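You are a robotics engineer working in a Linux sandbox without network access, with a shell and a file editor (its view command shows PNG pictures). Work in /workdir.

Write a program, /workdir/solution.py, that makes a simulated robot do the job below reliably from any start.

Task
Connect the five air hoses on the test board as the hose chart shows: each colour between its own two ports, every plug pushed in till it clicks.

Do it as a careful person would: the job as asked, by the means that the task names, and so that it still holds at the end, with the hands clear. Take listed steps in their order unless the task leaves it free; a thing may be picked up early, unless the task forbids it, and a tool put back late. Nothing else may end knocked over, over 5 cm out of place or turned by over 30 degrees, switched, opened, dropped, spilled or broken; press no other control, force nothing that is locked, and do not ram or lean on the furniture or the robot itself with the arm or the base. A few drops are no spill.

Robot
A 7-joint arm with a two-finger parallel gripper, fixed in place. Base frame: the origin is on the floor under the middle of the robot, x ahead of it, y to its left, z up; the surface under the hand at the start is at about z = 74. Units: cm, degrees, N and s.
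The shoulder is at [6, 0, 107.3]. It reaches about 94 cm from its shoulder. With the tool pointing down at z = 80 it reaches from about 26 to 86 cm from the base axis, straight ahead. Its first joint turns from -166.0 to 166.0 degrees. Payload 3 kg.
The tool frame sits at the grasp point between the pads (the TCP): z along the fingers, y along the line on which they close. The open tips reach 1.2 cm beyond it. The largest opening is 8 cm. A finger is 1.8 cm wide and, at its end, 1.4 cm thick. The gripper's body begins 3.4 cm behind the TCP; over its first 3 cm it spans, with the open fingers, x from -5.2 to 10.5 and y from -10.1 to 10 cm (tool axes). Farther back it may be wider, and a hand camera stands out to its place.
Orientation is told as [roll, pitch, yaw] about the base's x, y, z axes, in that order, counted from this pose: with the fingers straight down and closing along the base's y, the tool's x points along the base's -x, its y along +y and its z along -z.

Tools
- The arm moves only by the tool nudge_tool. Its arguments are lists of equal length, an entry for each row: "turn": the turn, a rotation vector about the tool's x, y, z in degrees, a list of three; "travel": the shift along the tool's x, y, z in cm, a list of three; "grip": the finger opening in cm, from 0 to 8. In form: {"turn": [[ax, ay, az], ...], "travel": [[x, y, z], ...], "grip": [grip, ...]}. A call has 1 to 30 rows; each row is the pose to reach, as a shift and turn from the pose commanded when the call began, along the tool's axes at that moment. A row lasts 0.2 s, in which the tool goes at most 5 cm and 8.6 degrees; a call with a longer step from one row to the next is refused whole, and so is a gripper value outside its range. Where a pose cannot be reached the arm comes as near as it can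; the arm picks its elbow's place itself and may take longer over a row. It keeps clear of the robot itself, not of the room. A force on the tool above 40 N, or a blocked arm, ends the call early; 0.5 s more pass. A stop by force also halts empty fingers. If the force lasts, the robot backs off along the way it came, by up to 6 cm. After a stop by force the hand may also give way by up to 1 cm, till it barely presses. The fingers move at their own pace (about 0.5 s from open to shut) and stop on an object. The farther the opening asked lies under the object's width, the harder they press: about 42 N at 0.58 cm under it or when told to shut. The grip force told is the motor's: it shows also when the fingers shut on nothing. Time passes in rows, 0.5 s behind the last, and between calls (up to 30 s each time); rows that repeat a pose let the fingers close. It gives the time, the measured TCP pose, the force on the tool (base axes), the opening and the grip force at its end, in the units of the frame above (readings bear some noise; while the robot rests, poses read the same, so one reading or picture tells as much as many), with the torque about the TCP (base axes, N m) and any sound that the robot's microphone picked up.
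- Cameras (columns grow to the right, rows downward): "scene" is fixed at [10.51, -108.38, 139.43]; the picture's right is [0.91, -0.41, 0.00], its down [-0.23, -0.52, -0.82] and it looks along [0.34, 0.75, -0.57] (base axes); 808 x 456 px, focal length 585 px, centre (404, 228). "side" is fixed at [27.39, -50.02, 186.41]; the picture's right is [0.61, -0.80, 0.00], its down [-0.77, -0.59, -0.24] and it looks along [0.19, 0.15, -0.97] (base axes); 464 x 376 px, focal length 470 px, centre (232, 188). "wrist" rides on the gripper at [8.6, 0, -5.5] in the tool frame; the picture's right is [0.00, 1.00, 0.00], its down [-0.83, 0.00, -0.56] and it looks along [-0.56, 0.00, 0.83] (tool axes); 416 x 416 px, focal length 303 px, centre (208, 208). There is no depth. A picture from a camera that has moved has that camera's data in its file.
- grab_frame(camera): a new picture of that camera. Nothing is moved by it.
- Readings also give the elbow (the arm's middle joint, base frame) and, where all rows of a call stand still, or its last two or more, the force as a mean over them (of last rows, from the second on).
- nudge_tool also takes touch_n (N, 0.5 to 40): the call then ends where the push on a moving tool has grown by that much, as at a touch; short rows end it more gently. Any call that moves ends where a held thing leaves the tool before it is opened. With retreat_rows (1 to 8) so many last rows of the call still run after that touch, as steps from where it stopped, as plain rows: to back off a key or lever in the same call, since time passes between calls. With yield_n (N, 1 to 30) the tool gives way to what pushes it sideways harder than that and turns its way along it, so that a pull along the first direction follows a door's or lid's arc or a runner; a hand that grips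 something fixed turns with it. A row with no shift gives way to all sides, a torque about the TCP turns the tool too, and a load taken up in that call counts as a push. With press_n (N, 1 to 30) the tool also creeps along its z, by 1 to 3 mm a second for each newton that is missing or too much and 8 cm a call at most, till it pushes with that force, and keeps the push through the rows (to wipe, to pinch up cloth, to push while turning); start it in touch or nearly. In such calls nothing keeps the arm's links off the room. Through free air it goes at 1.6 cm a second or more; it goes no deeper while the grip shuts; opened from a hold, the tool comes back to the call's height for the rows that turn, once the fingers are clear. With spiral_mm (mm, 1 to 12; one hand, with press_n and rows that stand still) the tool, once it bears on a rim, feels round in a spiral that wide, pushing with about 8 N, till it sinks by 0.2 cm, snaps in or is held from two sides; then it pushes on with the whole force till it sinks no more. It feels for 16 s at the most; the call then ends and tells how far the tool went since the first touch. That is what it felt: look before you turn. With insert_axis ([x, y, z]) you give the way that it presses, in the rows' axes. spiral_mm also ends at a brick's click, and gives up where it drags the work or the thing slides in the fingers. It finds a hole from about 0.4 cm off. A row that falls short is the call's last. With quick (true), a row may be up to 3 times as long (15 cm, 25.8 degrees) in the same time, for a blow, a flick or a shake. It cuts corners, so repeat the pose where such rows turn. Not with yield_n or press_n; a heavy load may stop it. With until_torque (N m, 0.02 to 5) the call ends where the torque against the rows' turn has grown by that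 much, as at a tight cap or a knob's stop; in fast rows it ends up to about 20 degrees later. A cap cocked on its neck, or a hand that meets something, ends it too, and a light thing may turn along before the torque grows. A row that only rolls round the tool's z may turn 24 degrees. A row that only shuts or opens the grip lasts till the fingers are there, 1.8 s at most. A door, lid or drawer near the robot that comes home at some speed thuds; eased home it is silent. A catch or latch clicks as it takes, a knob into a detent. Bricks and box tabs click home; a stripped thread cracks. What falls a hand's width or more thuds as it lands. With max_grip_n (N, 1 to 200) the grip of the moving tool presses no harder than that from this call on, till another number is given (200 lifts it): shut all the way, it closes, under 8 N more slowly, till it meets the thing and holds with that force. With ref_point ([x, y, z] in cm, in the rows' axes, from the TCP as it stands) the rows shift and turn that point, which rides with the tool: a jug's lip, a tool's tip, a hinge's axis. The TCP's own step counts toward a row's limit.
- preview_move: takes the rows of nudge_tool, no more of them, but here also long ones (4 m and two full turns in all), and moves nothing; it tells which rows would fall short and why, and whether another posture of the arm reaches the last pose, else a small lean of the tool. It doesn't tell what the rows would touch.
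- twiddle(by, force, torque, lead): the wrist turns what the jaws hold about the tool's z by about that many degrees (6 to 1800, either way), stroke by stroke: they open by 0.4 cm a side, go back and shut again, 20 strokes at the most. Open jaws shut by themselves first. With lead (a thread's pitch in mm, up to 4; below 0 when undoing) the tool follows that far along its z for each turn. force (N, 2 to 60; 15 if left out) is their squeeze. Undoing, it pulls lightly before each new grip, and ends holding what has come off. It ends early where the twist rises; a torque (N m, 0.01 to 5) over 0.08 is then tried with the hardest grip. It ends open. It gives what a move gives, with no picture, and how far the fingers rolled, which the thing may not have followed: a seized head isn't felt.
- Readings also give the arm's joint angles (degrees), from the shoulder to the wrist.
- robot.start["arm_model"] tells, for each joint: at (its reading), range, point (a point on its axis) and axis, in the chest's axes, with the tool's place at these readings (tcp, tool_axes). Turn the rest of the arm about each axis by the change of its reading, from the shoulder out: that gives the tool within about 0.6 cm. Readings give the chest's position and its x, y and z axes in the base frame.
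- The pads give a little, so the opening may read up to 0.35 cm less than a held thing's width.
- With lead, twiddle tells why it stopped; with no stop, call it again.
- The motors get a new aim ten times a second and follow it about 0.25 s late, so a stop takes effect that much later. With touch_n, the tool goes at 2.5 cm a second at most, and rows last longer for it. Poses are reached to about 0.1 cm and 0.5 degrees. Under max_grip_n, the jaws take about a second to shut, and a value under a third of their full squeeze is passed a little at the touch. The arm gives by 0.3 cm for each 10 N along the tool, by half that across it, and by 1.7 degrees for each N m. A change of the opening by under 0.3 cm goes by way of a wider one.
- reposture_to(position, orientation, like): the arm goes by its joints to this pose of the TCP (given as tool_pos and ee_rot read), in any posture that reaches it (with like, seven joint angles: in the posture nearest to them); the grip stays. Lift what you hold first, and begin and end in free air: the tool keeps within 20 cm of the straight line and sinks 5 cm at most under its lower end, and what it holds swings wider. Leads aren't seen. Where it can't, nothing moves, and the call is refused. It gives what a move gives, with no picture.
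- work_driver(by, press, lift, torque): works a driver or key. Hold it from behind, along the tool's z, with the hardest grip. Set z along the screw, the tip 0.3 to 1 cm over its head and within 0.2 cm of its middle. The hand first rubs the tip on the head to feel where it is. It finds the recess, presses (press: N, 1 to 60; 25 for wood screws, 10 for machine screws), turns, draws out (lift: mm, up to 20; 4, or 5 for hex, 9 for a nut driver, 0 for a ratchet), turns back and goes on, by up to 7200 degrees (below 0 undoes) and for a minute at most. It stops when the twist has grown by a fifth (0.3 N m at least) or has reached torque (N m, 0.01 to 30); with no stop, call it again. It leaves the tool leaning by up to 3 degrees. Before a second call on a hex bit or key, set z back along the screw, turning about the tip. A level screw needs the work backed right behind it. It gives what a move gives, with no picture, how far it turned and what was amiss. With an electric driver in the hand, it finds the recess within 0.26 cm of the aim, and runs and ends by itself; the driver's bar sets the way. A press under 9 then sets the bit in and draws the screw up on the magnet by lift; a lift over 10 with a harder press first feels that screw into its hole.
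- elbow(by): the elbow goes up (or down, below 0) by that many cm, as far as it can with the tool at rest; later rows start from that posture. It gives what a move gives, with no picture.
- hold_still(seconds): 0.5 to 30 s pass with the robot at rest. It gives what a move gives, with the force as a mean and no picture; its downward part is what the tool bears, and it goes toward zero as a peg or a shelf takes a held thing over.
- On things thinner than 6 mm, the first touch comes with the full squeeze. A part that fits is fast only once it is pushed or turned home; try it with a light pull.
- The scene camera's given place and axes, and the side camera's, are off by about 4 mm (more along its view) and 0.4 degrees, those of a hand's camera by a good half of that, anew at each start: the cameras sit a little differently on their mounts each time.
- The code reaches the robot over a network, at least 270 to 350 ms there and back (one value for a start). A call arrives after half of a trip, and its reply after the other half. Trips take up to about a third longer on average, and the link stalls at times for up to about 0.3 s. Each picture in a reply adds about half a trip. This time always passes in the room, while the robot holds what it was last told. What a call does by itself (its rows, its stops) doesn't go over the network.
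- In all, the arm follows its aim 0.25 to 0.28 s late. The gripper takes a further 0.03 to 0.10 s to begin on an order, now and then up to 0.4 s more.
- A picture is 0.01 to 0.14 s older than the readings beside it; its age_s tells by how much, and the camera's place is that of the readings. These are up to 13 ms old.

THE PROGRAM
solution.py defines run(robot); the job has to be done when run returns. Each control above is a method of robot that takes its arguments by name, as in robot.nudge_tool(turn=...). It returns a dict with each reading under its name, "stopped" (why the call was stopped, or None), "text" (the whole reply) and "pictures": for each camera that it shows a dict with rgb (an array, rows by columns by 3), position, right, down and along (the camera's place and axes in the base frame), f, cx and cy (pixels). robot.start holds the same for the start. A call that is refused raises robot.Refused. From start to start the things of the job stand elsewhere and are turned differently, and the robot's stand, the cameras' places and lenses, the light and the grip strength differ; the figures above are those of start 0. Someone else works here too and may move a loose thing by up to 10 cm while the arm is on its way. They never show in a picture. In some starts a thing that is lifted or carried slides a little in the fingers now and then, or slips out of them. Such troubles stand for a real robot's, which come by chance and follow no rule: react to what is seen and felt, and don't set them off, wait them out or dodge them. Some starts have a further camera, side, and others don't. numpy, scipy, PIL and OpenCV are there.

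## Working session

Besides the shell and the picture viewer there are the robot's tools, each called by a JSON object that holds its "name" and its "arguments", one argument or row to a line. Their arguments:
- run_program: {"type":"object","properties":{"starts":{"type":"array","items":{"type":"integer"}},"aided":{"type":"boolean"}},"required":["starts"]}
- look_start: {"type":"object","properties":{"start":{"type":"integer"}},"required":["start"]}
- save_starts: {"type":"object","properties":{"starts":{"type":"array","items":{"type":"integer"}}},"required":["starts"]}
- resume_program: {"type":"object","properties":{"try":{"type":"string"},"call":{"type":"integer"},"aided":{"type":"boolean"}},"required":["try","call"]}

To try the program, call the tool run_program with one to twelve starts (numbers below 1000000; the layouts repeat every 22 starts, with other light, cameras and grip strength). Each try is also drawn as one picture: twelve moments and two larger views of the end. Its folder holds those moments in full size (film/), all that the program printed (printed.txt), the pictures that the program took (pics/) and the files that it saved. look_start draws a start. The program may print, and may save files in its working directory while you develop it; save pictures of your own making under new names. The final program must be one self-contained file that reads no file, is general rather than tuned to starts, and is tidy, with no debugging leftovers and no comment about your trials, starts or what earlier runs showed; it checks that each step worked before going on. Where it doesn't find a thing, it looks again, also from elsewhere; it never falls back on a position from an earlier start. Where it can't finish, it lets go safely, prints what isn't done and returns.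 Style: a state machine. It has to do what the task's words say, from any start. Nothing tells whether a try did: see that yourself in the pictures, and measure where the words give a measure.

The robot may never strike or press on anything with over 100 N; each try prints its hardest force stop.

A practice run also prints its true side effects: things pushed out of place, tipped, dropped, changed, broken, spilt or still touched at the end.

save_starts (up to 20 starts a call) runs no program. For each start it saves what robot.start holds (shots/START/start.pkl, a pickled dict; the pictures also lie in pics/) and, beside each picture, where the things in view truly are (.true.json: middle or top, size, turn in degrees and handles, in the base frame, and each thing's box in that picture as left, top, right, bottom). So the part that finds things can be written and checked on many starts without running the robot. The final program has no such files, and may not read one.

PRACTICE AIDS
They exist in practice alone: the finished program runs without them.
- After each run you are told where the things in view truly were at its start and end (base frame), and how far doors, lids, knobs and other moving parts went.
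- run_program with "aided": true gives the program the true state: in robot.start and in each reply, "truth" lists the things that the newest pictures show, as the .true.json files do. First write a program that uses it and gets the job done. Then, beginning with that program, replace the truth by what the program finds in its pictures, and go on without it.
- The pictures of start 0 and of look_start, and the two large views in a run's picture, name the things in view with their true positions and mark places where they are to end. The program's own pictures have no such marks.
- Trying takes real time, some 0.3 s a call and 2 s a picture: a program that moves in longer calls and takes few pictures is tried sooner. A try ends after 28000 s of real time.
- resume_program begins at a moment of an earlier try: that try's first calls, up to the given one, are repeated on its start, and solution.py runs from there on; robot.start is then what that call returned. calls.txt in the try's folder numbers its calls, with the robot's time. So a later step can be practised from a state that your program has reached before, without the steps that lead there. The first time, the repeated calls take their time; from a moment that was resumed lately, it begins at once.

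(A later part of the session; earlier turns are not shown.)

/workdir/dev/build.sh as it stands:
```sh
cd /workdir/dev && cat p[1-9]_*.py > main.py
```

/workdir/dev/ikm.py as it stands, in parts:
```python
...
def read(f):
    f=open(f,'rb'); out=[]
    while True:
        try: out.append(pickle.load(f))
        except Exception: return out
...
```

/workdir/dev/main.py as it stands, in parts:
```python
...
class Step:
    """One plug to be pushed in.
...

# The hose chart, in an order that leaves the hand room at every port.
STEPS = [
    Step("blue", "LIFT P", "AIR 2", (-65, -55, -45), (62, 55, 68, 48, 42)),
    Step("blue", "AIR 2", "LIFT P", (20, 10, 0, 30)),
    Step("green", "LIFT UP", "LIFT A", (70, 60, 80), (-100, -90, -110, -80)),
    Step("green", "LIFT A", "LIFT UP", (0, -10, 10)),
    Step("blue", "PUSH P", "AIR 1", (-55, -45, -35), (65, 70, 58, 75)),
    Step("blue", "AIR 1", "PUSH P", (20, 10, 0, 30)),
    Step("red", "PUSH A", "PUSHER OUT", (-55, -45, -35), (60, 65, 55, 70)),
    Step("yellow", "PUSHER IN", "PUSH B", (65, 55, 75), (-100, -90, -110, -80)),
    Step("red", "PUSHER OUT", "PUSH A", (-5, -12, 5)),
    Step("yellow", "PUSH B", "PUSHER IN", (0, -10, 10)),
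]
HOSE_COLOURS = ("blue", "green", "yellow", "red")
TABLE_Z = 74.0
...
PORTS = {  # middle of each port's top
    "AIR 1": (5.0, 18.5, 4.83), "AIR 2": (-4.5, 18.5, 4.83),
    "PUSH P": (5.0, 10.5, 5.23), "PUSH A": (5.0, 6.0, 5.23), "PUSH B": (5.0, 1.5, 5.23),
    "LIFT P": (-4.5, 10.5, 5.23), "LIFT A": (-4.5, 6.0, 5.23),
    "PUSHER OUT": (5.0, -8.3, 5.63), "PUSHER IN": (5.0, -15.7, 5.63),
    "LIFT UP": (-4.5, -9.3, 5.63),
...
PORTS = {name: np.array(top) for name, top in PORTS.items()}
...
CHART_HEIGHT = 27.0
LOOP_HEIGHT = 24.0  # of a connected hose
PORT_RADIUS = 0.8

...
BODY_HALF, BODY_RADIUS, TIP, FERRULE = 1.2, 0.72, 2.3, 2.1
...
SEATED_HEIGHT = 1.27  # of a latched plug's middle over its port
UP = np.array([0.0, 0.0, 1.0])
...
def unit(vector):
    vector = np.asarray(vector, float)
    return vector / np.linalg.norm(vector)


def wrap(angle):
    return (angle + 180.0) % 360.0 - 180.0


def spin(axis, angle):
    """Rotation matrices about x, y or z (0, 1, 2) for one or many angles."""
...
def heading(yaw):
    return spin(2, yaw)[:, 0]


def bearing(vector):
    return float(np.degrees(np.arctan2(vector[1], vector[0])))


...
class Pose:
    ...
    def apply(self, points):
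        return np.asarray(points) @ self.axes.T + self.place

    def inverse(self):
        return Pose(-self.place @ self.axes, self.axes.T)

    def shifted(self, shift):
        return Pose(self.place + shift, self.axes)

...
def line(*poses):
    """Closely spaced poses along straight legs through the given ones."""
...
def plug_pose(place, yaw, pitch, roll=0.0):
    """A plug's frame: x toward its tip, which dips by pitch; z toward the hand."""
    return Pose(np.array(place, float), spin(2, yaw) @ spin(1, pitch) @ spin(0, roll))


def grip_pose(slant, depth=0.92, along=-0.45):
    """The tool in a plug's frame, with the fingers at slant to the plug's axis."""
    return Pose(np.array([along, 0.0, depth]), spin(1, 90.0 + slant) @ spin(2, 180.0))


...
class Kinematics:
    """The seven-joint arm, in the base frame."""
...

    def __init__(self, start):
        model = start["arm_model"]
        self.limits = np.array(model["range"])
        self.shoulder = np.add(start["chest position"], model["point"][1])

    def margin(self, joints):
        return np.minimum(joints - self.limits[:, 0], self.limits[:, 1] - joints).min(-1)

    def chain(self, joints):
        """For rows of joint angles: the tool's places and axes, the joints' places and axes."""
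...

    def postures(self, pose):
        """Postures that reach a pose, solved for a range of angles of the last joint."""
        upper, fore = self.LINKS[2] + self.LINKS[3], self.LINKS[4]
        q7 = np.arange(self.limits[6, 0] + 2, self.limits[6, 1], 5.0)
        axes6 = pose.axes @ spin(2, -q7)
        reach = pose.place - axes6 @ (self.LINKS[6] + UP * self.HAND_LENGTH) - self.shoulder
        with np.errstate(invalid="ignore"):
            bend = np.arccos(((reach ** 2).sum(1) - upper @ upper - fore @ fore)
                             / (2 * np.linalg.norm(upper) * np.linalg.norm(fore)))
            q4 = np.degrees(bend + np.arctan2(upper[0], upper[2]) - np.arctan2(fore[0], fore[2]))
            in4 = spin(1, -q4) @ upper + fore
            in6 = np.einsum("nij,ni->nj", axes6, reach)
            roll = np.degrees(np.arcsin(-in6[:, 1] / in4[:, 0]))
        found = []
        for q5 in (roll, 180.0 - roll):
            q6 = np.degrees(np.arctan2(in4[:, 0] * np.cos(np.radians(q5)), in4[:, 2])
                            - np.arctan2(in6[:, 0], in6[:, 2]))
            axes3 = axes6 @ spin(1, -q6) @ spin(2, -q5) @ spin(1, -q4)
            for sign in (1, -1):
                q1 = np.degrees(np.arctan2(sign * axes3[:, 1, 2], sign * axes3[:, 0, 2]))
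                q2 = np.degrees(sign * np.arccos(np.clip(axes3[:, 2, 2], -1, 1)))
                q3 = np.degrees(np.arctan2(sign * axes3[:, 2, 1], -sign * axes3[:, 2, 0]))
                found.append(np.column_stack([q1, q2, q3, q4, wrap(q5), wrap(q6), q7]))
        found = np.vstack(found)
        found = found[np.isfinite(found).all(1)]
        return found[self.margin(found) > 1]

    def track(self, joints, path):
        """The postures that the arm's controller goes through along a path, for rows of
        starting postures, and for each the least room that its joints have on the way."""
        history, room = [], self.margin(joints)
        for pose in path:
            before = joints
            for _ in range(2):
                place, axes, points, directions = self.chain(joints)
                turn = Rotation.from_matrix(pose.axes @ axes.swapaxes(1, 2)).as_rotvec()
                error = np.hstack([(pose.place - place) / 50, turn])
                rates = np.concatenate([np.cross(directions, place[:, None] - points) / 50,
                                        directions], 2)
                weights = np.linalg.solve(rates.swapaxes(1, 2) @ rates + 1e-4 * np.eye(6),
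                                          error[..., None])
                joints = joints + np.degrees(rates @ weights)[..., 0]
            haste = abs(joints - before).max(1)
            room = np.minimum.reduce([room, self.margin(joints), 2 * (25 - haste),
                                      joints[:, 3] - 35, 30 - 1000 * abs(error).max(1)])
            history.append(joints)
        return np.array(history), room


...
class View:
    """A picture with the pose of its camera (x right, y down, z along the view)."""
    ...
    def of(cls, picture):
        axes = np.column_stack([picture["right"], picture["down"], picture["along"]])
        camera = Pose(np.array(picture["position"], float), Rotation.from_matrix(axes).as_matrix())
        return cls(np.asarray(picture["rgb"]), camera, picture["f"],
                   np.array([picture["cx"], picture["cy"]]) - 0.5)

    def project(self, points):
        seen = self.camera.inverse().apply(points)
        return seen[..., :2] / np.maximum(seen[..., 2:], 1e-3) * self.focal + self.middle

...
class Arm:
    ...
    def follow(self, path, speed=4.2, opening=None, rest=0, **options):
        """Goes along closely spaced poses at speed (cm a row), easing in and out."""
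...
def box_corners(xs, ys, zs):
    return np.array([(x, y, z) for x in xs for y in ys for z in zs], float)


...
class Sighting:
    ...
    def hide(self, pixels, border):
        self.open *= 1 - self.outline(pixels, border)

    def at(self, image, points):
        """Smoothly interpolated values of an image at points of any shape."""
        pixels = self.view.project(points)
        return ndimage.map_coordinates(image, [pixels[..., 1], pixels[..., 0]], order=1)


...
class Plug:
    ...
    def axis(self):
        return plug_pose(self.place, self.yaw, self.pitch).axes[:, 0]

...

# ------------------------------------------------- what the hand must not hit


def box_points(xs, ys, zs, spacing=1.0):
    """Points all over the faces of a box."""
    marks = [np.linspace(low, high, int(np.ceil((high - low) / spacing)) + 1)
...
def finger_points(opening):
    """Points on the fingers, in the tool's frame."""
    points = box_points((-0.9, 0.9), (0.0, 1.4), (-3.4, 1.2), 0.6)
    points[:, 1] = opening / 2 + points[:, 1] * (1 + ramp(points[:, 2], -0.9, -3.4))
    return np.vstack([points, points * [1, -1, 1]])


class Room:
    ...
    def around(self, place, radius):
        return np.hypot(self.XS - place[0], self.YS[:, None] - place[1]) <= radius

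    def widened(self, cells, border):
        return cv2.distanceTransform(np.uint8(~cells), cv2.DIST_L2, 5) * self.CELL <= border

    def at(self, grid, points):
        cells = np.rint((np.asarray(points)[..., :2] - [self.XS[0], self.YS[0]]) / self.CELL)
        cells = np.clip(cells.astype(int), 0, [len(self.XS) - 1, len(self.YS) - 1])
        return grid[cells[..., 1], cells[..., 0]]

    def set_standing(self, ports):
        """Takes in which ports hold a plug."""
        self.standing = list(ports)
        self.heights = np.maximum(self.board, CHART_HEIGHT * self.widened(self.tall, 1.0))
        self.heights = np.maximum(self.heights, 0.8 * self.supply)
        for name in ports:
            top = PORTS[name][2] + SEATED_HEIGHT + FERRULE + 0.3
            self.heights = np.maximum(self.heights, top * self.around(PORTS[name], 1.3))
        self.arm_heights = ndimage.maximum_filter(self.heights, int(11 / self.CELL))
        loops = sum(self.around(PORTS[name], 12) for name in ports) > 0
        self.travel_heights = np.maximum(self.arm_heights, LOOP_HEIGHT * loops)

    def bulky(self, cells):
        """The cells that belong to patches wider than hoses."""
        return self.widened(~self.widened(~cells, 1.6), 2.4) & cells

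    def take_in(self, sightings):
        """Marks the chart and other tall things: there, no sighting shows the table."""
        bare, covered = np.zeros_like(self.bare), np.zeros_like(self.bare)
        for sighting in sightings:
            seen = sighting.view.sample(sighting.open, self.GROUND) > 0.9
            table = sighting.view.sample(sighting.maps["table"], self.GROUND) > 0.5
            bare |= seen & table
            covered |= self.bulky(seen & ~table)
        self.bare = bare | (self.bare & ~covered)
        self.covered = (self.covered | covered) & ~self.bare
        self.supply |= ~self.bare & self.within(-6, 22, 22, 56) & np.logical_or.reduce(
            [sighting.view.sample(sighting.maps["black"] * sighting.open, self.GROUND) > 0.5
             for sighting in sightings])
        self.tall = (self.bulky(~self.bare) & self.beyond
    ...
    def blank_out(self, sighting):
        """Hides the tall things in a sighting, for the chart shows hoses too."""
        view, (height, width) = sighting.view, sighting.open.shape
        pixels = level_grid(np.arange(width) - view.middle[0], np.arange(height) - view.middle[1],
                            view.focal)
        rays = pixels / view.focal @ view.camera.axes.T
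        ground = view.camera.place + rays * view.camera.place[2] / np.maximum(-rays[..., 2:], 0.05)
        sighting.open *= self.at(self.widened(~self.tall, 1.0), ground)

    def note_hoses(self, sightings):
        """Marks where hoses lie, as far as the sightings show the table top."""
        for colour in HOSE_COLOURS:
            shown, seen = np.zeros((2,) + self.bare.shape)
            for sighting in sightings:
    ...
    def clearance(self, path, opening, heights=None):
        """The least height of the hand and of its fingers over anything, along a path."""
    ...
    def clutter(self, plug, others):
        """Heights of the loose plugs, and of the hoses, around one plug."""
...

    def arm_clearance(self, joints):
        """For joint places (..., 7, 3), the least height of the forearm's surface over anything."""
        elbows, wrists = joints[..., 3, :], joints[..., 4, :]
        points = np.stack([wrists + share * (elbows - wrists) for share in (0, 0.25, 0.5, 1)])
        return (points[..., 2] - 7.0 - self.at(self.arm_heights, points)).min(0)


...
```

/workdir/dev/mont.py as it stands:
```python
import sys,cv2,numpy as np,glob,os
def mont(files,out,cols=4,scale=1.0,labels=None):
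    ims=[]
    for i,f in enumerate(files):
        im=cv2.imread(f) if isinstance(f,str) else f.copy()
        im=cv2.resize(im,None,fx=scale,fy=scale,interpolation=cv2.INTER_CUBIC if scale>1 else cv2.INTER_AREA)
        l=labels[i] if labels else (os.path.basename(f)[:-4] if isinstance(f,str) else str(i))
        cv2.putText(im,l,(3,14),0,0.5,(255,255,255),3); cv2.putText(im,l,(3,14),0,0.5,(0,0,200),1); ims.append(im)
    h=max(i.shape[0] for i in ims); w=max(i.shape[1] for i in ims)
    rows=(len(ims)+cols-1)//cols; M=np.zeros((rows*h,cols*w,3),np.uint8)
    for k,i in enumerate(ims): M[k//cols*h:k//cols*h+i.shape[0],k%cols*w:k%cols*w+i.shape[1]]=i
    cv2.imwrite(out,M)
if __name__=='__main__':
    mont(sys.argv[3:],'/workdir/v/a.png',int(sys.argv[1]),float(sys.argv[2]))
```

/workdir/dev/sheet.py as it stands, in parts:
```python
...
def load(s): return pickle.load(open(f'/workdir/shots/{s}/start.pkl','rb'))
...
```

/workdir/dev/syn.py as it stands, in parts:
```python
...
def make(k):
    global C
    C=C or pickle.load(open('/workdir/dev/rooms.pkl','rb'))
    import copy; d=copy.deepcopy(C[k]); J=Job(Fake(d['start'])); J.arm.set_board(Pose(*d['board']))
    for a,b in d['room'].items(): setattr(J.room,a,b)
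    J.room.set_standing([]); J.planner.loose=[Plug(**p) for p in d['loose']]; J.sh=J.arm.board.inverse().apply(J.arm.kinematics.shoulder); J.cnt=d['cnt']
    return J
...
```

View /workdir/v/a.png

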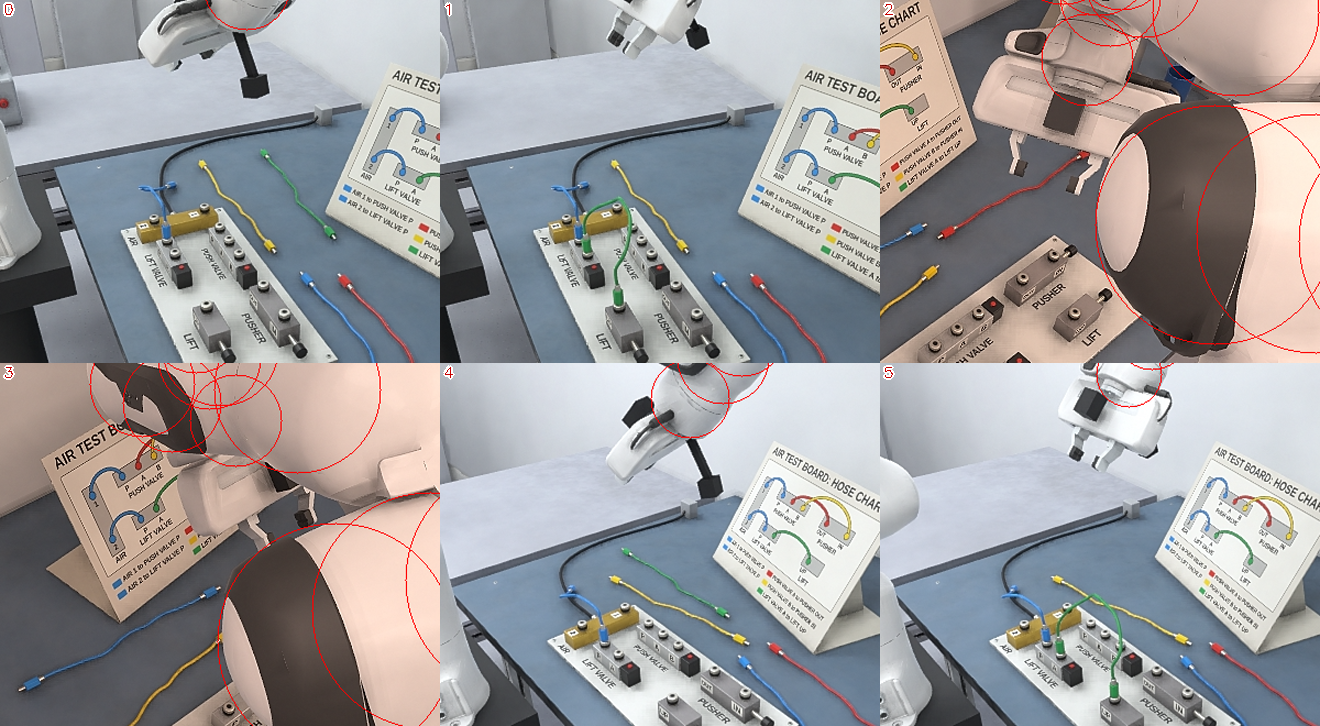

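```bash
cd /workdir/dev; cat > t13.py <<'E'
from t3 import *
np.set_printoptions(suppress=True,precision=0,linewidth=170)
for d in sorted(glob.glob('/workdir/runs/01[4]_*')):
    L=read(d+'/rec.pkl'); K=Kinematics(L[0][2]); last=L[0][2]
    for n,kw,o in L:
        if n=='reposture_to':
            q0=np.array(last['joint angles']); q1=np.array(kw['like']); t=K.chain(np.linspace(q0,q1,40))[0]
            u=t[-1]-t[0]; s=np.clip((t-t[0])@u/max(u@u,1e-6),0,1); dev=np.linalg.norm(t-t[0]-s[:,None]*u,axis=1).max(); sink=min(t[0,2],t[-1,2])-t[:,2].min()
            if 'refused' in o or dev>15 or sink>3 or abs(np.array(o['joint angles'])-q1).max()>4: print(d[-7:],'dev %.0f sink %.1f dq %.0f'%(dev,sink,abs(q1-q0).max()), o['refused'][:110] if 'refused' in o else 'ok %.1f s, off %.0f'%(o['time']-last['time'],abs(np.array(o['joint angles'])-q1).max()))
        if 'joint angles' in o: last=o
E
python t13.py
```

```text
_start0 dev 4 sink 3.3 dq 115 ok 8.2 s, off 2
_start0 dev 28 sink 0.0 dq 172 ok 8.0 s, off 4
_start0 dev 3 sink 0.0 dq 156 ok 5.3 s, off 11
_start0 dev 5 sink 0.0 dq 157 ok 4.8 s, off 6
_start0 dev 5 sink 0.0 dq 158 ok 4.8 s, off 4
_start0 dev 6 sink 0.0 dq 175 it found no way there; nothing moved
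_start0 dev 5 sink 0.0 dq 170 it found no way there; nothing moved
_start0 dev 3 sink 0.0 dq 165 it found no way there; nothing moved
_start0 dev 2 sink 0.0 dq 160 it found no way there; nothing moved
_start0 dev 4 sink 3.4 dq 109 ok 8.3 s, off 3
_start0 dev 4 sink 3.1 dq 113 ok 7.5 s, off 8
_start0 dev 14 sink 12.4 dq 125 ok 4.7 s, off 1
start11 dev 16 sink 0.2 dq 56 ok 6.7 s, off 2
start11 dev 16 sink 0.2 dq 63 ok 6.1 s, off 2
start11 dev 5 sink 0.0 dq 70 ok 3.0 s, off 4
start11 dev 8 sink 4.0 dq 139 ok 7.6 s, off 4
start11 dev 14 sink 8.3 dq 76 ok 3.9 s, off 0
start11 dev 4 sink 0.0 dq 157 ok 5.3 s, off 15
start11 dev 6 sink 5.3 dq 119 ok 9.6 s, off 2
start11 dev 7 sink 4.6 dq 159 ok 5.4 s, off 3
start11 dev 12 sink 12.0 dq 168 ok 9.6 s, off 0
start11 dev 8 sink 6.2 dq 154 ok 5.1 s, off 0
```

```bash
cd /workdir/dev; cat > t13.py <<'E'
from t3 import *
np.set_printoptions(suppress=True,precision=0,linewidth=170)
for d in sorted(glob.glob('/workdir/runs/01[34568]_*')):
    L=read(d+'/rec.pkl'); K=Kinematics(L[0][2]); last=L[0][2]
    for n,kw,o in L:
        if n=='reposture_to':
            q0=np.array(last['joint angles']); q1=np.array(kw['like']); t=K.chain(np.linspace(q0,q1,40))[0]
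            if 'refused' in o or abs(np.array(o['joint angles'])-q1).max()>8: print(d[-7:],q0,q1,t[0]-K.shoulder,t[-1]-K.shoulder, o['refused'][:20] if 'refused' in o else np.array(o['joint angles']))
        if 'body' in o.get('text',''): print('BODY',np.array(o['joint angles']),np.array(o['tool_pos'])-K.shoulder,K.chain(np.array([o['joint angles']]))[2][0,[4,6]].ravel()-np.tile(K.shoulder,2))
        if 'joint angles' in o: last=o
E
python t13.py
```

```text
_start0 [ -86.   -6.   58.  114.  -14.  103. -208.] [ 25.  -4.  -3. 116. -29.  87. -52.] [ 34. -23.   5.] [47.  9.  5.] [ 14.  -4.   7. 116. -28.  87. -52.]
_start0 [-59. -57.  32. 137.  25.  92.  33.] [  12.   14.   -4.   81.   -2.  134. -142.] [32. -5. 13.] [44.  6. 13.] it found no way ther
_start0 [-59. -57.  32. 137.  25.  92.  33.] [  -9.   15.   21.   81.   -4.  134. -137.] [32. -5. 13.] [44.  6. 13.] it found no way ther
_start0 [-59. -57.  32. 137.  25.  92.  33.] [ -26.   18.   42.   81.   -7.  134. -132.] [32. -5. 13.] [44.  6. 13.] it found no way ther
_start0 [-59. -57.  32. 137.  25.  92.  33.] [ -36.   22.   56.   81.   -9.  135. -127.] [32. -5. 13.] [44.  6. 13.] it found no way ther
_start0 [ 39.  -3. -16. 118. -30.  86. -50.] [-16.  -5.  11. 123.  51.  78.  63.] [47.  9.  3.] [50. 10.  5.] [ -8.  -5.   2. 123.  50.  77.  63.]
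start11 [ -91.  -12.   66.  116.   -7.  105. -209.] [ 39.  -3. -11. 115. -29.  87. -52.] [ 35. -19.   5.] [47. 14.  5.] [ 25.  -3.   3. 115. -29.  87. -52.]
BODY [  50.  -22.  -73.  173.  -45.  -16. -189.] [ 38.   2. -13.] [20. -7. -3. 27. -5.  3.]
BODY [  50.  -22.  -74.  173.  -47.  -15. -188.] [ 38.   1. -13.] [20. -7. -3. 27. -5.  3.]
BODY [  50.  -21.  -74.  173.  -48.  -16. -187.] [ 38.   1. -13.] [20. -7. -3. 27. -5.  3.]
BODY [  50.  -22.  -74.  174.  -44.  -16. -190.] [ 38.   1. -13.] [20. -7. -3. 27. -5.  2.]
```

```bash
cd /workdir/dev; mkdir -p old; cp p[1-7]_*.py old/; python - <<'E'
import re
s=open('p1_geometry.py').read()
a=s.index('# The hose chart, in an order'); b=s.index('HOSE_COLOURS =')
s=s[:a]+'''# The hose chart, in an order that leaves the hand room at every port.
STEPS = [
    Step("green", "LIFT UP", "LIFT A", (70, 60, 80, 45, 30), (-100, -90, -110, -80)),
    Step("yellow", "PUSHER IN", "PUSH B", (65, 55, 75, 40, 25), (-97, -105, -88, -80)),
    Step("blue", "LIFT P", "AIR 2", (-95, -105, -85, -70), (25, 32, 18, 40, 10)),
    Step("blue", "AIR 2", "LIFT P", (20, 0, 45, 70, 90, -20)),
    Step("green", "LIFT A", "LIFT UP", (0, -10, 10, -25, -40)),
    Step("blue", "PUSH P", "AIR 1", (-55, -45, -65, -35), (50, 42, 58, 35, 65)),
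    Step("blue", "AIR 1", "PUSH P", (20, 0, 45, 70, 90, -20)),
    Step("red", "PUSHER OUT", "PUSH A", (50, 40, 60, 25), (-65, -72, -58, -50)),
    Step("red", "PUSH A", "PUSHER OUT", (0, -10, 10, -25, -40)),
    Step("yellow", "PUSH B", "PUSHER IN", (0, -10, 10, -25)),
]
'''+s[b:]
s=s.replace('''LOOP_HEIGHT = 24.0  # of a connected hose
''','''LOOP_HEIGHT = 21.0  # of a connected hose
STUB_HEIGHT = 15.0  # up to here a hose stands stiffly over its port
''')
a=s.index('    def __init__(self, start):\n        model'); b=s.index('    def margin')
s=s[:a]+'''    def __init__(self, start):
        model = start["arm_model"]
        self.limits = np.array(model["range"], float)
        self.limits[3] = 33.0, 168.0  # from nearly stretched to nearly meeting the base
        self.limits[5, 1] = 140.0  # farther, the hand meets the forearm
        self.shoulder = np.add(start["chest position"], model["point"][1])

'''+s[b:]
s=s.replace('''    def postures(self, pose):
        """Postures that reach a pose''','''    def bulges(self, joints):
        """The middles of balls that cover the arm from the elbow to the wrist."""
        _, _, points, directions = self.chain(joints)
        elbow, wrist, roll = points[:, 3], points[:, 4], points[:, 6]
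        hinge, forearm, side, hand = np.moveaxis(directions[:, 3:], 1, 0)
        return np.stack([elbow + 5 * hinge, elbow - 5 * hinge, wrist - 22 * forearm,
                         wrist - 11 * forearm + 4 * side, wrist + side, wrist + 7.5 * side,
                         roll - 3 * hand, roll + 2 * hand], 1)

    def postures(self, pose):
        """Postures that reach a pose''')
s=s.replace('''            room = np.minimum.reduce([room, self.margin(joints), 2 * (25 - haste),
                                      joints[:, 3] - 35, 30 - 1000 * abs(error).max(1)])''','''            room = np.minimum.reduce([room, self.margin(joints), 2 * (25 - haste),
                                      30 - 1000 * abs(error).max(1)])''')
open('p1_geometry.py','w').write(s)

s=open('p5_room.py').read()
a=s.index('    def set_standing'); b=s.index('    def bulky')
s=s[:a]+'''    def set_standing(self, ports):
        """Takes in which ports hold a plug, and works out the heights that go with that."""
        self.standing = list(ports)
        self.heights = np.maximum(self.board, CHART_HEIGHT * self.widened(self.tall, 1.0))
        self.heights = np.maximum(self.heights, 0.8 * self.supply)
        hoses, loops = np.zeros((2,) + self.board.shape)
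        for step in STEPS:
            if step.port in ports:
                top, other = PORTS[step.port], PORTS[step.partner]
                ferrule = top[2] + SEATED_HEIGHT + FERRULE + 0.3
                self.heights = np.maximum(self.heights, ferrule * self.around(top, 1.3))
                hoses = np.maximum(hoses, STUB_HEIGHT * self.around(top, 2.0))
                loops = np.maximum(loops, LOOP_HEIGHT * self.around(top, 12.0))
                if step.partner in ports:
                    arch = self.around(0.7 * top + 0.3 * other, 3.5)
                    hoses = np.maximum(hoses, (LOOP_HEIGHT - 3) * arch)
        self.arm_floor = self.ball_floor(np.maximum(self.heights, hoses), ARM_RADIUS)
        self.travel_heights = np.maximum(self.ball_floor(self.heights, 4.0), loops + 3)

    def ball_floor(self, heights, radius):
        """How low the middle of a ball can sink at each place."""
        cells = round(1 / self.CELL)
        coarse = ndimage.maximum_filter(heights, cells)[cells // 2::cells, cells // 2::cells]
        squares = (np.mgrid[-8:9, -8:9] ** 2).sum(0)
        ball = np.sqrt(np.maximum(radius ** 2 - squares, 0))
        return np.kron(ndimage.grey_dilation(coarse, footprint=ball > 0, structure=ball),
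                       np.ones((cells, cells)))

'''+s[b:]
a=s.index('    def arm_clearance')
s=s[:a]+'''    def arm_clearance(self, bulges):
        """The least height of the arm over anything, from the balls that cover it."""
        return (bulges[..., 2] - self.at(self.arm_floor, bulges)).min(-1)


'''
s=s.replace('''hand must not hit

''','''hand must not hit

ARM_RADIUS = 6.2

''',1)
s=s.replace('''        sighting.open *= self.at(self.widened(~self.tall, 1.0), ground)
''','''        sighting.open *= self.at(self.widened(~self.tall, 1.0), ground)
        for port in self.standing:
            plug = PORTS[port] + box_corners((-0.7, 0.7), (-0.7, 0.7), (0.0, 2.6))
            if (view.camera.inverse().apply(plug)[:, 2] > 1).all():
                sighting.hide(view.project(plug), 2)
''').replace('''"""Hides the tall things in a sighting, for the chart shows hoses too."""''','''"""Hides the seated plugs in a sighting, and the tall things: the chart shows hoses too."""''')
open('p5_room.py','w').write(s)
E
cat > p6_plan.py <<'E'
# ----------------------------------------------------------------- planning

TRAVEL_HEIGHT = 36.0
CARRY_HEIGHT = 43.0  # a hose hangs clear of the board from here
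HOVER = TIP + 0.5  # a held plug's middle over its port, before the push
TRAIL_LENGTH = 26.5  # from a port to where the loose end of its hose comes to rest
WIDE, NARROW = 3.2, 2.3  # openings around a plug
ENOUGH_ROOM, AMPLE_ROOM = 4.0, 14.0  # degrees that each joint keeps from its ends
# Slant of the fingers to a plug's axis, and height of the grasp point over that axis.
HOLDS_TO_PUSH = ((38, 0.75), (38, 0.96), (42, 0.96), (46, 0.96), (50, 0.96), (55, 0.96))
HOLDS_TO_SHIFT = ((45, 0.96), (60, 0.96), (75, 0.9), (90, 0.75), (105, 0.9))


def sweep(keys, grip):
    """The tool's way while a held plug goes through keys of x, y, z, yaw, pitch and roll."""
    keys = np.array(keys, float)
    path = [plug_pose(keys[0, :3], *keys[0, 3:]) @ grip]
    for start, end in zip(keys, keys[1:]):
        change = end - start
        count = int(max(np.linalg.norm(change[:3]) / 1.5, np.linalg.norm(change[3:]) / 4)) + 1
        for key in start + np.outer(np.arange(1, count + 1) / count, change):
            path.append(plug_pose(key[:3], *key[3:]) @ grip)
    return path


def at_height(place, height):
    return np.array([place[0], place[1], height])


@dataclass
class Grasp:
    """A way to hold a plug."""
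    plug: Plug
    roll: float
    grip: Pose
    opening: float
    cost: float = 0.0

    @property
    def key(self):
        return [*self.plug.place, self.plug.yaw, self.plug.pitch, self.roll]

    @property
    def frame(self):
        return plug_pose(self.plug.place, *self.key[3:])

    @property
    def pose(self):
        return self.frame @ self.grip

    @property
    def hover(self):
        """Where the hand takes its last look: straight back from the plug, or straight up."""
        back = self.frame.axes[:, 2] if self.plug.pitch < 45 else -self.pose.axes[:, 2]
        return self.pose.shifted(5.5 * back)


@dataclass
class Approach:
    """The way down to a grasp, as legs that each end in a look, and the posture at its top."""
    grasp: Grasp
    legs: list
    joints: np.ndarray
    cost: float


class ArmPlanner:
    """Finds postures in which the arm can follow the hand, and ways between postures."""

    def __init__(self, arm, room):
        self.arm, self.room, self.kinematics = arm, room, arm.kinematics

    @property
    def shoulder(self):
        return self.arm.board.inverse().apply(self.kinematics.shoulder)

    def arm_room(self, joints):
        """For rows of postures, the arm's clearance, scaled like a joint's room."""
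        bulges = self.arm.board.inverse().apply(self.kinematics.bulges(joints))
        from_base = np.linalg.norm((bulges[:, 4:] - self.shoulder)[..., :2], axis=-1).min(1)
        return ENOUGH_ROOM + 3 * np.minimum(self.room.arm_clearance(bulges), from_base - 17)

    def postures(self, pose):
        """Rows of postures that reach a pose with room to spare."""
        joints = self.kinematics.postures(self.arm.board @ pose)
        if not len(joints) or np.linalg.norm((pose.place - self.shoulder)[:2]) < 24:
            return joints[:0]
        return joints[np.minimum(self.kinematics.margin(joints), self.arm_room(joints)) > ENOUGH_ROOM]

    def follow_up(self, path, joints):
        """For rows of starting postures: the least room along a path, and where each ends."""
        history, room = self.kinematics.track(joints, [self.arm.board @ pose for pose in path])
        clear = self.arm_room(history.reshape(-1, 7)).reshape(len(path), -1).min(0)
        return np.minimum(room, clear), history[-1]

    def effort(self, joints):
        """How awkward rows of postures are, and how far from the present one."""
        return (0.04 * abs(joints[:, 2]) + 0.03 * abs(joints[:, 4])
                + 0.012 * abs(joints - self.arm.joints).sum(1))

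    def postures_for(self, path):
        """Postures at a path's start from which the arm can follow it, best first."""
        joints = self.postures(path[-1])
        if not len(joints):
            return []
        room, starts = self.follow_up(path[::-1], joints)
        order = np.argsort(self.effort(starts) - np.minimum(room, 22))
        return [starts[k] for k in order if room[k] > ENOUGH_ROOM]

    def room_from_here(self, path):
        return self.follow_up(line(self.arm.aim, path[0]) + path, self.arm.joints[None])[0][0]

    def tool_poses(self, joints):
        places, axes, _, _ = self.kinematics.chain(joints)
        to_board = self.arm.board.inverse()
        return [to_board @ Pose(*pose) for pose in zip(places, axes)]

    def swing_is_free(self, joints, lowest):
        """Whether the hand stays over everything, fingers downward, through rows of postures."""
        path = self.tool_poses(joints)
        places = np.array([pose.place for pose in path])
        return (places[:, 2].min() > lowest and max(pose.axes[2, 2] for pose in path) < 0.1
                and np.linalg.norm((places - self.shoulder)[:, :2], axis=1).min() > 24
                and self.arm_room(joints).min() > ENOUGH_ROOM - 2
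                and self.room.clearance(path, 8.0, self.room.travel_heights) > 0)

    def short_swings(self, start, end):
        """Postures that cut a swing into parts in which the tool goes fairly straight."""
        places = self.kinematics.chain(np.linspace(start, end, 15))[0]
        bow = np.linalg.norm(places - np.linspace(places[0], places[-1], 15), axis=1).max()
        if bow < 18 and places[:, 2].min() > min(places[0, 2], places[-1, 2]) - 4:
            return [end]
        middle = (start + end) / 2
        return self.short_swings(start, middle) + self.short_swings(middle, end)

    def routes(self, goal, lowest):
        """Free ways from the present posture to another, as lists of postures."""
        start = self.arm.joints
        detours = np.random.default_rng(0).normal(size=(250, 7)) * [20, 20, 20, 25, 20, 25, 5]
        detours = np.vstack([np.zeros(7), detours[np.argsort(np.linalg.norm(detours, axis=1))]])
        for detour in detours:
            via = (start + goal) / 2 + detour
            joints = np.vstack([np.linspace(start, via, 14), np.linspace(via, goal, 14)])
            if self.kinematics.margin(via) > 2 and self.swing_is_free(joints, lowest):
                yield (self.short_swings(start, via) + self.short_swings(via, goal)
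                       if detour.any() else self.short_swings(start, goal))


class Planner(ArmPlanner):
    """Works out ways for the hand that touch nothing and that the arm can follow."""

    def __init__(self, arm, room):
        super().__init__(arm, room)
        self.loose = []  # the loose plugs as last seen

    def grasps(self, plug, holds):
        """The ways to grasp a plug in which the hand touches nothing else, best first."""
        plugs, hoses = self.room.clutter(plug, self.loose)
        heights = np.maximum(self.room.heights, plugs)
        found = []
        for roll in (0, -12, 12, -25, 25, -45, 45):
            for rank, (slant, depth) in enumerate(holds):
                options = []
                for opening in (WIDE, NARROW):
                    grasp = Grasp(plug, roll, grip_pose(slant, depth), opening)
                    if (self.room.clearance([grasp.pose], opening, heights) < 0.08 or
                            self.room.clearance(line(grasp.pose, grasp.hover), opening, heights) < 0):
                        continue
                    tips = np.vstack([grasp.pose.apply(finger_points(gap))
                                      for gap in (1.5, 2.5, opening + 0.3)])
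                    pinched = (tips[:, 2] < self.room.at(hoses, tips)).any()
                    grasp.cost = 2 * rank + abs(roll) / 4 + 3 * (opening == NARROW) + 20 * pinched
                    options.append(grasp)
                found += sorted(options, key=lambda grasp: grasp.cost)[:1]
        return sorted(found, key=lambda grasp: grasp.cost)

    def tops_over(self, pose):
        """Poses in the free space over a low one, from which to come down to it."""
        away = (pose.place - self.shoulder)[:2]
        handy = self.shoulder[:2] + unit(away) * np.clip(np.linalg.norm(away), 50, 62)
        upright = Rotation.from_rotvec(0.6 * np.cross(pose.axes[:, 2], -UP)).as_matrix() @ pose.axes
        for place, axes in ((pose.place, pose.axes), (handy, upright), (handy, pose.axes)):
            for height in (26.0, TRAVEL_HEIGHT, TRAVEL_HEIGHT + 6):
                top = Pose(at_height(place, max(height, pose.place[2])), axes)
                if self.room.clearance([top], 8.0, self.room.travel_heights) > 1.5:
                    yield top
                    break

    def ways_down(self, grasp):
        """Ways from free space to a view of a plug from the side, and on to the hover over it."""
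        hover, count = grasp.hover, 0
        for side, back, rise in ((6, 5, 3), (-6, 5, 3), (6, 3, 9), (-6, 3, 9), (5, 0, 9),
                                 (-5, 0, 9), (3, 3, 5), (-3, 3, 5), (0, 0, 6)):
            aside = hover.shifted(side * hover.axes[:, 1] + rise * UP
                                  - back * heading(grasp.plug.yaw))
            last = line(aside, hover)
            if count < 8 and self.room.clearance(last, 8.0) > 1.0:
                for top in self.tops_over(aside):
                    first = line(top, aside)
                    if self.room.clearance(first[::2], 8.0) > 1.0:
                        count += 1
                        yield first, last

    def ways_up(self, grasp):
        """Ways to lift a free hose by a grasped plug until it hangs."""
        place, (yaw, pitch, roll) = grasp.plug.place, grasp.key[3:]
        inward = unit(at_height([8.0, 0.0] - place[:2], 0))
        back = -heading(yaw)
        for drift, steepness in ((back, 1.0), (inward, 1.0), (back, 0.4), (0 * back, 0.6),
                                 (inward, 0.2)):
            keys = [grasp.key, [*(place + UP * 4), yaw, pitch, roll]]
            for far, height, dip in ((3, 13, 15), (10, 27, 40), (15, CARRY_HEIGHT, 55)):
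                keys.append([*at_height(place + far * drift, max(height, place[2] + 4)), yaw,
                             max(dip * steepness, pitch), roll])
            path = sweep(keys, grasp.grip)
            if self.room.clearance(path[3:], 1.3) > 0.5:
                yield path

    def leans_at(self, step, grip):
        """The leans with which the hand has room to push a plug home and to let go of it."""
        top = PORTS[step.port]
        heights = np.where(self.room.around(top, PORT_RADIUS + 0.2), 0, self.room.heights)
        for lean in step.leans + tuple(range(-100, 101, 25)):
            path = sweep([[*(top + UP * rise), lean, 90, 0] for rise in (HOVER, SEATED_HEIGHT)], grip)
            shaken = [path[-1].shifted(0.3 * heading(angle)) for angle in range(0, 360, 90)]
            if self.room.clearance(path + shaken, NARROW + 0.3, heights) > 0:
                yield lean

    def way_round(self, anchor, start, end, grip):
        """A way between two keys for a plug whose hose is plugged in at the anchor, or None."""
        start, end = np.array(start), np.array(end)
        end[3] = start[3] + wrap(end[3] - start[3])
        offsets = start[:2] - anchor[:2], end[:2] - anchor[:2]
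        (first, last), (far, near) = map(bearing, offsets), map(np.linalg.norm, offsets)
        lifted = start + [*(6 * UP - heading(first) * np.clip(far - 22, 0, 4)), 0, 3, 0]
        before = end + [*(5 * UP - heading(last) * np.clip(near - 22, 0, 4)), 0, 0, 0]
        for swing, summit in ((10, 19), (7, 20), (14, 17), (18, 15)):
            keys = [start, lifted]
            for share, radius, height in ((0.25, 18, summit - 4), (0.55, swing, summit),
                                          (0.8, (swing + near) / 2, summit - 1)):
                key = start + share * (end - start)
                key[:3] = at_height(anchor + min(radius, max(far, near))
                                    * heading(first + share * (last - first)), height)
                key[4] = start[4] + share ** 0.6 * (end[4] - start[4])
                keys.append(key)
            path = sweep(keys + [before, end], grip)
            if self.room.clearance(path[4:-3], 1.3) > 0.3:
                return path
        return None

    def ways_across(self, step, grasp):
        """Ways to bring the loose end of a hose, whose other end is plugged in, over its port."""
        top = PORTS[step.port]
        for lean in self.leans_at(step, grasp.grip):
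            before = [*(top + 2.5 * heading(lean) + UP * (HOVER + 1.5)), lean, 90, 0]
            path = self.way_round(PORTS[step.partner], grasp.key, before, grasp.grip)
            if path:
                over = [*(top + UP * (HOVER + 1.0)), lean, 90, 0]
                yield path + sweep([before, over, [*(top + UP * HOVER), lean, 90, 0]], grasp.grip)

    def approach(self, grasps, ways_on):
        """The best approach to one of some grasps, of those after which the arm can go on."""
        best = None
        for grasp in grasps:
            if best and best.cost < grasp.cost - AMPLE_ROOM + 8:
                break
            joints = self.postures(grasp.pose)
            merit = np.full(len(joints), -np.inf)
            for rank, way in zip(range(6 if len(joints) else 0), ways_on(grasp)):
                room = np.minimum(self.follow_up(way, joints)[0], AMPLE_ROOM)
                merit = np.maximum(merit, np.where(room > ENOUGH_ROOM, room - rank, -np.inf))
                if merit.max() >= AMPLE_ROOM - rank - 1:
                    break
            joints, merit = joints[np.isfinite(merit)], merit[np.isfinite(merit)]
            for rank, legs in enumerate(self.ways_down(grasp) if len(joints) else ()):
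                way = line(grasp.pose, grasp.hover) + legs[1][::-1] + legs[0][::-1]
                room, tops = self.follow_up(way, joints)
                costs = grasp.cost + rank / 2 + self.effort(tops) / 2 - np.minimum(merit, room)
                k = np.where(room > ENOUGH_ROOM, costs, np.inf).argmin()
                if room[k] > ENOUGH_ROOM and (best is None or costs[k] < best.cost):
                    best = Approach(grasp, legs, tops[k], costs[k])
                if room[k] >= merit.max() - 2:
                    break
        return best

    def grasps_for(self, step, plug):
        """The grasps of a plug with which it can be pushed into a step's port."""
        holds = [hold for hold in HOLDS_TO_PUSH
                 if next(self.leans_at(step, grip_pose(*hold)), None) in step.leans]
        return self.grasps(plug, holds or HOLDS_TO_PUSH[:3])

    def ways_on(self, step, grasp):
        tethered = step.partner in self.room.standing
        return self.ways_across(step, grasp) if tethered else self.ways_up(grasp)

    def fetch(self, step, plug):
        """The best approach to a plug that is to go into a step's port, or None."""
        return self.approach(self.grasps_for(step, plug)[:8],
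                             lambda grasp: self.ways_on(step, grasp))

    def can_go_on(self, step, rest):
        """Whether a hose's second plug can be fetched from where it is to come to rest."""
        second = next(other for other in STEPS if other.port == step.partner)
        standing = self.room.standing
        self.room.set_standing(standing + [step.port])
        approach = self.fetch(second, rest)
        self.room.set_standing(standing)
        return approach is not None

    def crowd(self, rest):
        """How much lies around a place where a plug is to come to rest."""
        plugs, hoses = self.room.clutter(rest, self.loose)
        heights = np.maximum(plugs, hoses / 4) + self.room.supply
        return sum(heights[self.room.around(rest.place, radius)].max() for radius in (2, 3.5, 5))

    def lays(self, step, grip, trail):
        """Ways down to a port on which the hanging end of the hose lands toward a bearing."""
        top = PORTS[step.port]
        for lean in self.leans_at(step, grip):
            roll = wrap(trail + 180 - lean)
            for far, pitch in ((22, 60), (18, 60), (18, 72), (14, 72)):
                touch = top + (far + 8) * heading(trail)
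                if abs(roll) > 95 or self.room.tall[self.room.around(touch, 3)].any():
                    continue
                keys = [[*at_height(top + away * heading(trail), height), trail + 180, dip, roll]
                        for away, height, dip in (
                            (far, CARRY_HEIGHT, pitch), (far, 28, pitch), (9, 17, 80),
                            (0, top[2] + HOVER + 3, 90), (0, top[2] + HOVER, 90))]
                path = sweep(keys, grip)
                if self.room.clearance(path[:-3], 1.3) > 0.3:
                    place = top + TRAIL_LENGTH * heading(trail - 0.27 * roll)
                    yield path, Plug(step.colour, at_height(place, 0.9), trail + 0.25 * roll, 12)

    def way_to_lay(self, step, grip):
        """The way down to a port after which the hose's loose end can best be picked up.

        Returns the way and the loose plug as it should come to rest, or None.
        """
        options = []
        for rank, trail in enumerate(step.trails or (-100, -65, 50, 25)):
            for _, (path, rest) in zip(range(12), self.lays(step, grip, trail)):
                if self.postures_for(path):
                    options.append((rank + 3 * self.crowd(rest), path, rest))
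                    break
        options.sort(key=lambda option: option[0])
        for _, path, rest in options:
            if self.can_go_on(step, rest):
                return path, rest
        return options[0][1:] if options else None

    def way_out(self):
        """From between the ports back along the fingers, then up into free space."""
        here, options = self.arm.aim, []
        for back, rise in ((11, 3), (8, 5), (6, 3), (4, 1), (0, 3)):
            clear = here.shifted(-back * here.axes[:, 2] + rise * UP)
            for top in self.tops_over(clear):
                path = line(here, clear, top)
                if self.room.clearance(path[3:], NARROW + 0.3) > 0.3:
                    room = self.room_from_here(path)
                    if room > ENOUGH_ROOM:
                        return path
                    options.append((room, -len(options), path))
        return max(options)[2] if options else line(here, here.shifted(UP * 25))


E
sh build.sh; cat > t14.py <<'E'
import syn,time,sys
from main import *
np.set_printoptions(suppress=True,precision=0,linewidth=200)
names=[s.port for s in STEPS]
for k in map(int,sys.argv[1:]):
    J=syn.make(k); P=J.planner; out=[]; t=time.time()
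    for i,st in enumerate(STEPS):
        if st.partner in names[:i]: continue
        J.room.set_standing(names[:i])
        pl=[p for p in P.loose if p.colour==st.colour and p.match>.8 and (st.colour!='blue' or (p.place[1]+15*-np.sin(np.radians(p.yaw))>0)==(st.port=='LIFT P'))]
        o=''
        for p in sorted(pl,key=lambda p:-abs(p.place[1])):
            a=P.fetch(st,p); o+=' (%d,%d)%s'%(*p.place[:2],'=%d'%a.cost if a else '-')
        out.append(st.colour[0]+o+('' if '=' in o else ' NONE'))
    print(k,J.sh[:2],' | '.join(out),'%.0fs'%(time.time()-t),flush=True)
E
export OMP_NUM_THREADS=1 OPENBLAS_NUM_THREADS=1; (python t14.py 0 1 2 3 4 5 6 7 8 9 10 > o1.txt 2>&1 &  python t14.py 11 12 13 14 15 16 17 18 19 20 21 > o2.txt 2>&1; wait); cat o1.txt o2.txt
```

```text
0 [-31.  29.] g (27,40)- (24,6)- NONE | y (12,41)=-7 (12,6)- | b (19,39)=-7 (18,5)- | b (15,-39)=3 (14,-4)- | r (19,-42)- (19,-7)=-9 1s
1 [-42.   0.] g (23,37)- (22,2)=-9 | y (13,43)=-6 (13,9)=-8 | b (26,35)- (18,2)=-9 | b (11,-43)=-9 (15,-9)- | r (25,-40)- (19,-6)- NONE 1s
2 [-31.  19.] g (21,43)=-7 (22,9)- | y (12,33)=-9 (18,0)- | b (17,39)=-7 (28,8)- | b (7,-39)- (14,-5)- NONE | r (18,-40)=-4 (21,-6)- 1s
3 [-42. -10.] g (25,39)=0 (26,4)- | y (20,28)=10 (23,-6)- | b (19,40)=-2 (19,5)=-9 | b (13,-35)- (12,-1)=-1 | r (26,-39)=-7 (17,-5)- 1s
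4 [-42.  20.] g (25,42)- (22,8)- NONE | y (6,41)=-8 (14,7)- | b (18,40)- (18,5)- NONE | b (5,-42)=0 (13,-9)- | r (13,-46)- (21,-13)- NONE 1s
5 [-41.  19.] g (23,32)=-10 (22,-1)- | y (11,38)=-7 (14,4)- | b (16,46)=-7 (16,11)=12 | b (13,-39)- (13,-4)- NONE | r (18,-31)- (18,2)=-7 1s
6 [-42.  10.] g (28,39)- (21,5)- NONE | y (11,44)=-3 (12,9)- | b (17,41)=-4 (17,6)=-9 | b (9,-39)- (14,-5)- NONE | r (23,-39)=4 (22,-4)- 1s
7 [-31.  24.] g (21,46)- (23,12)- NONE | y (13,37)=-7 (14,2)- | b (19,32)- (23,-1)- NONE | b (15,-38)=3 (14,-3)- | r (18,-39)=2 (18,-5)=-9 1s
8 [-42.  24.] g (24,41)- (23,6)- NONE | y (15,37)=-8 (15,3)- | b (19,40)- (19,5)- NONE | b (7,-37)- (14,-3)=-2 | r (8,-48)- (17,-14)- NONE 1s
9 [-42.   0.] g (27,30)- (23,-4)- NONE | y (13,40)=-4 (14,5)- | b (17,45)=-2 (19,11)- | b (26,-38)=-2 (12,-9)- | r (19,-36)=0 (17,-1)=-9 1s
10 [-41.  23.] g (32,39)=-7 (23,5)- | y (14,31)=-8 (21,-2)- | b (18,38)=-8 (19,4)=10 | b (8,-43)- (15,-9)- NONE | r (19,-40)- (26,-6)- NONE 1s
11 [-31.  25.] g (23,42)=-7 (24,7)- | y (13,33)=-7 (17,0)=-5 | b (29,29)- (26,-5)- NONE | b (15,-42)=2 (14,-8)- | r (20,-43)=1 (22,-9)=-9 1s
12 [-42.  10.] g (22,30)- (26,-3)- NONE | y (11,33)=-7 (13,-1)- | b (18,39)=-8 (18,4)=-7 | b (7,-42)=-11 (13,-8)- | r (18,-41)=0 (21,-6)=-10 1s
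13 [-30.  24.] g (27,40)=-6 (22,6)- | y (14,41)=-7 (13,6)- | b (18,37)=-7 (17,2)=-7 | b (14,-40)=3 (14,-5)- | r (30,-35)- (23,-1)- NONE 1s
14 [-42.  23.] g (19,44)=-2 (27,11)- | y (11,37)=-8 (13,3)- | b (18,36)=-7 (17,2)=-7 | b (4,-43)=-8 (18,-13)=7 | r (10,-38)- (16,-4)- NONE 1s
15 [-41.  18.] g (21,38)=-6 (23,3)- | y (11,41)=-7 (13,7)- | b (17,33)=-8 (13,-1)- | b (7,-46)=-7 (13,-12)- | r (26,-37)- (20,-3)- NONE 1s
16 [-30.  34.] g (28,35)- (23,1)- NONE | y (16,44)=-1 (14,10)=-9 | b (19,36)=-4 (18,2)- | b (7,-41)- (14,-8)- NONE | r (11,-39)- (21,-5)- NONE 1s
17 [-42.  10.] g (21,47)=-7 (21,12)=10 | y (16,38)=-5 (14,3)- | b (29,35)- (18,2)=-9 | b (26,-36)=-1 (23,-2)- | r (16,-45)=-4 (18,-10)=-7 1s
18 [-41.  19.] g (27,40)=-8 (23,5)- | y (8,35)=-8 (13,2)- | b (33,32)- (26,-1)- NONE | b (15,-41)=11 (14,-7)- | r (10,-29)- (17,3)=-4 1s
19 [-41.  23.] g (10,37)=-7 (20,4)- | y (15,40)=-8 (15,6)- | b (25,33)- NONE | b (12,-1)- NONE | r (16,-34)- (15,0)- NONE 1s
20 [-42.  19.] g (23,43)=-7 (21,8)- | y (11,-70)- (13,38)=-8 (15,4)- | b (18,46)=-8 (18,11)=14 | b (5,-41)=0 (13,-7)- | r (22,-36)- (22,-1)- NONE 1s
21 [-42.   0.] g (32,31)=4 (22,-1)- | y (9,41)=-2 (14,7)- | b (17,45)=-5 (18,10)=-9 | b (12,-38)=8 (14,-4)- | r (18,-44)=-6 (21,-10)- 1s
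```

```bash
cd /workdir/dev
cat > t15.py <<'E'
import syn,pickle,json,glob
from main import *
from mont import mont
D=pickle.load(open('surveys.pkl','rb')); ims=[]
for k in (2,11,16,4):
    S=D[k]['start']; v=View.of(S['pictures']['scene']); t=[t for t in S['truth'] if 'chart' in t['name']]
    t=t[0]; print({a:b for a,b in t.items() if a!='box'})
    J=syn.make(k); B=J.arm.board; c=B.inverse().apply(t['centre']); yaw=t['yaw']-bearing(B.axes[:,0]); print(k,c.round(1),wrap(yaw))
    F=Pose(np.array([*t['centre'][:2],74]),spin(2,t['yaw'])); im=v.rgb[...,::-1].copy()
    if (F.axes[:,1]@B.axes[:,0])<0: F=F@Pose(np.zeros(3),spin(2,180))
    for x in (-21,21):
        P=v.project(F.apply(np.array([(x,-9.65,0),(x,0,26.5),(x,9.65,0)]))); cv2.polylines(im,[np.round(P).astype('i4')],True,(0,0,255),1)
    c=v.project(F.place+UP*12).astype(int); x0=np.clip(c[0]-200,0,408); ims.append(im[:360,x0:x0+400])
mont(ims,'../v/a.png',4,0.9)
E
python t15.py
```

```text
{'name': 'hose chart', 'centre': [77.1, -13.3, 87.3], 'size': [42.0, 19.3, 26.5], 'yaw': -104.0, 'tilt': 0, 'foot_top_z': [74.0, 100.5]}
2 [40.6  6.2 13.3] -103.95274277449542Traceback (most recent call last):
  File "/workdir/dev/t15.py", line 7, in <module>
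    t=t[0]; print({a:b for a,b in t.items() if a!='box'})
      ~^^^
IndexError: list index out of range
```

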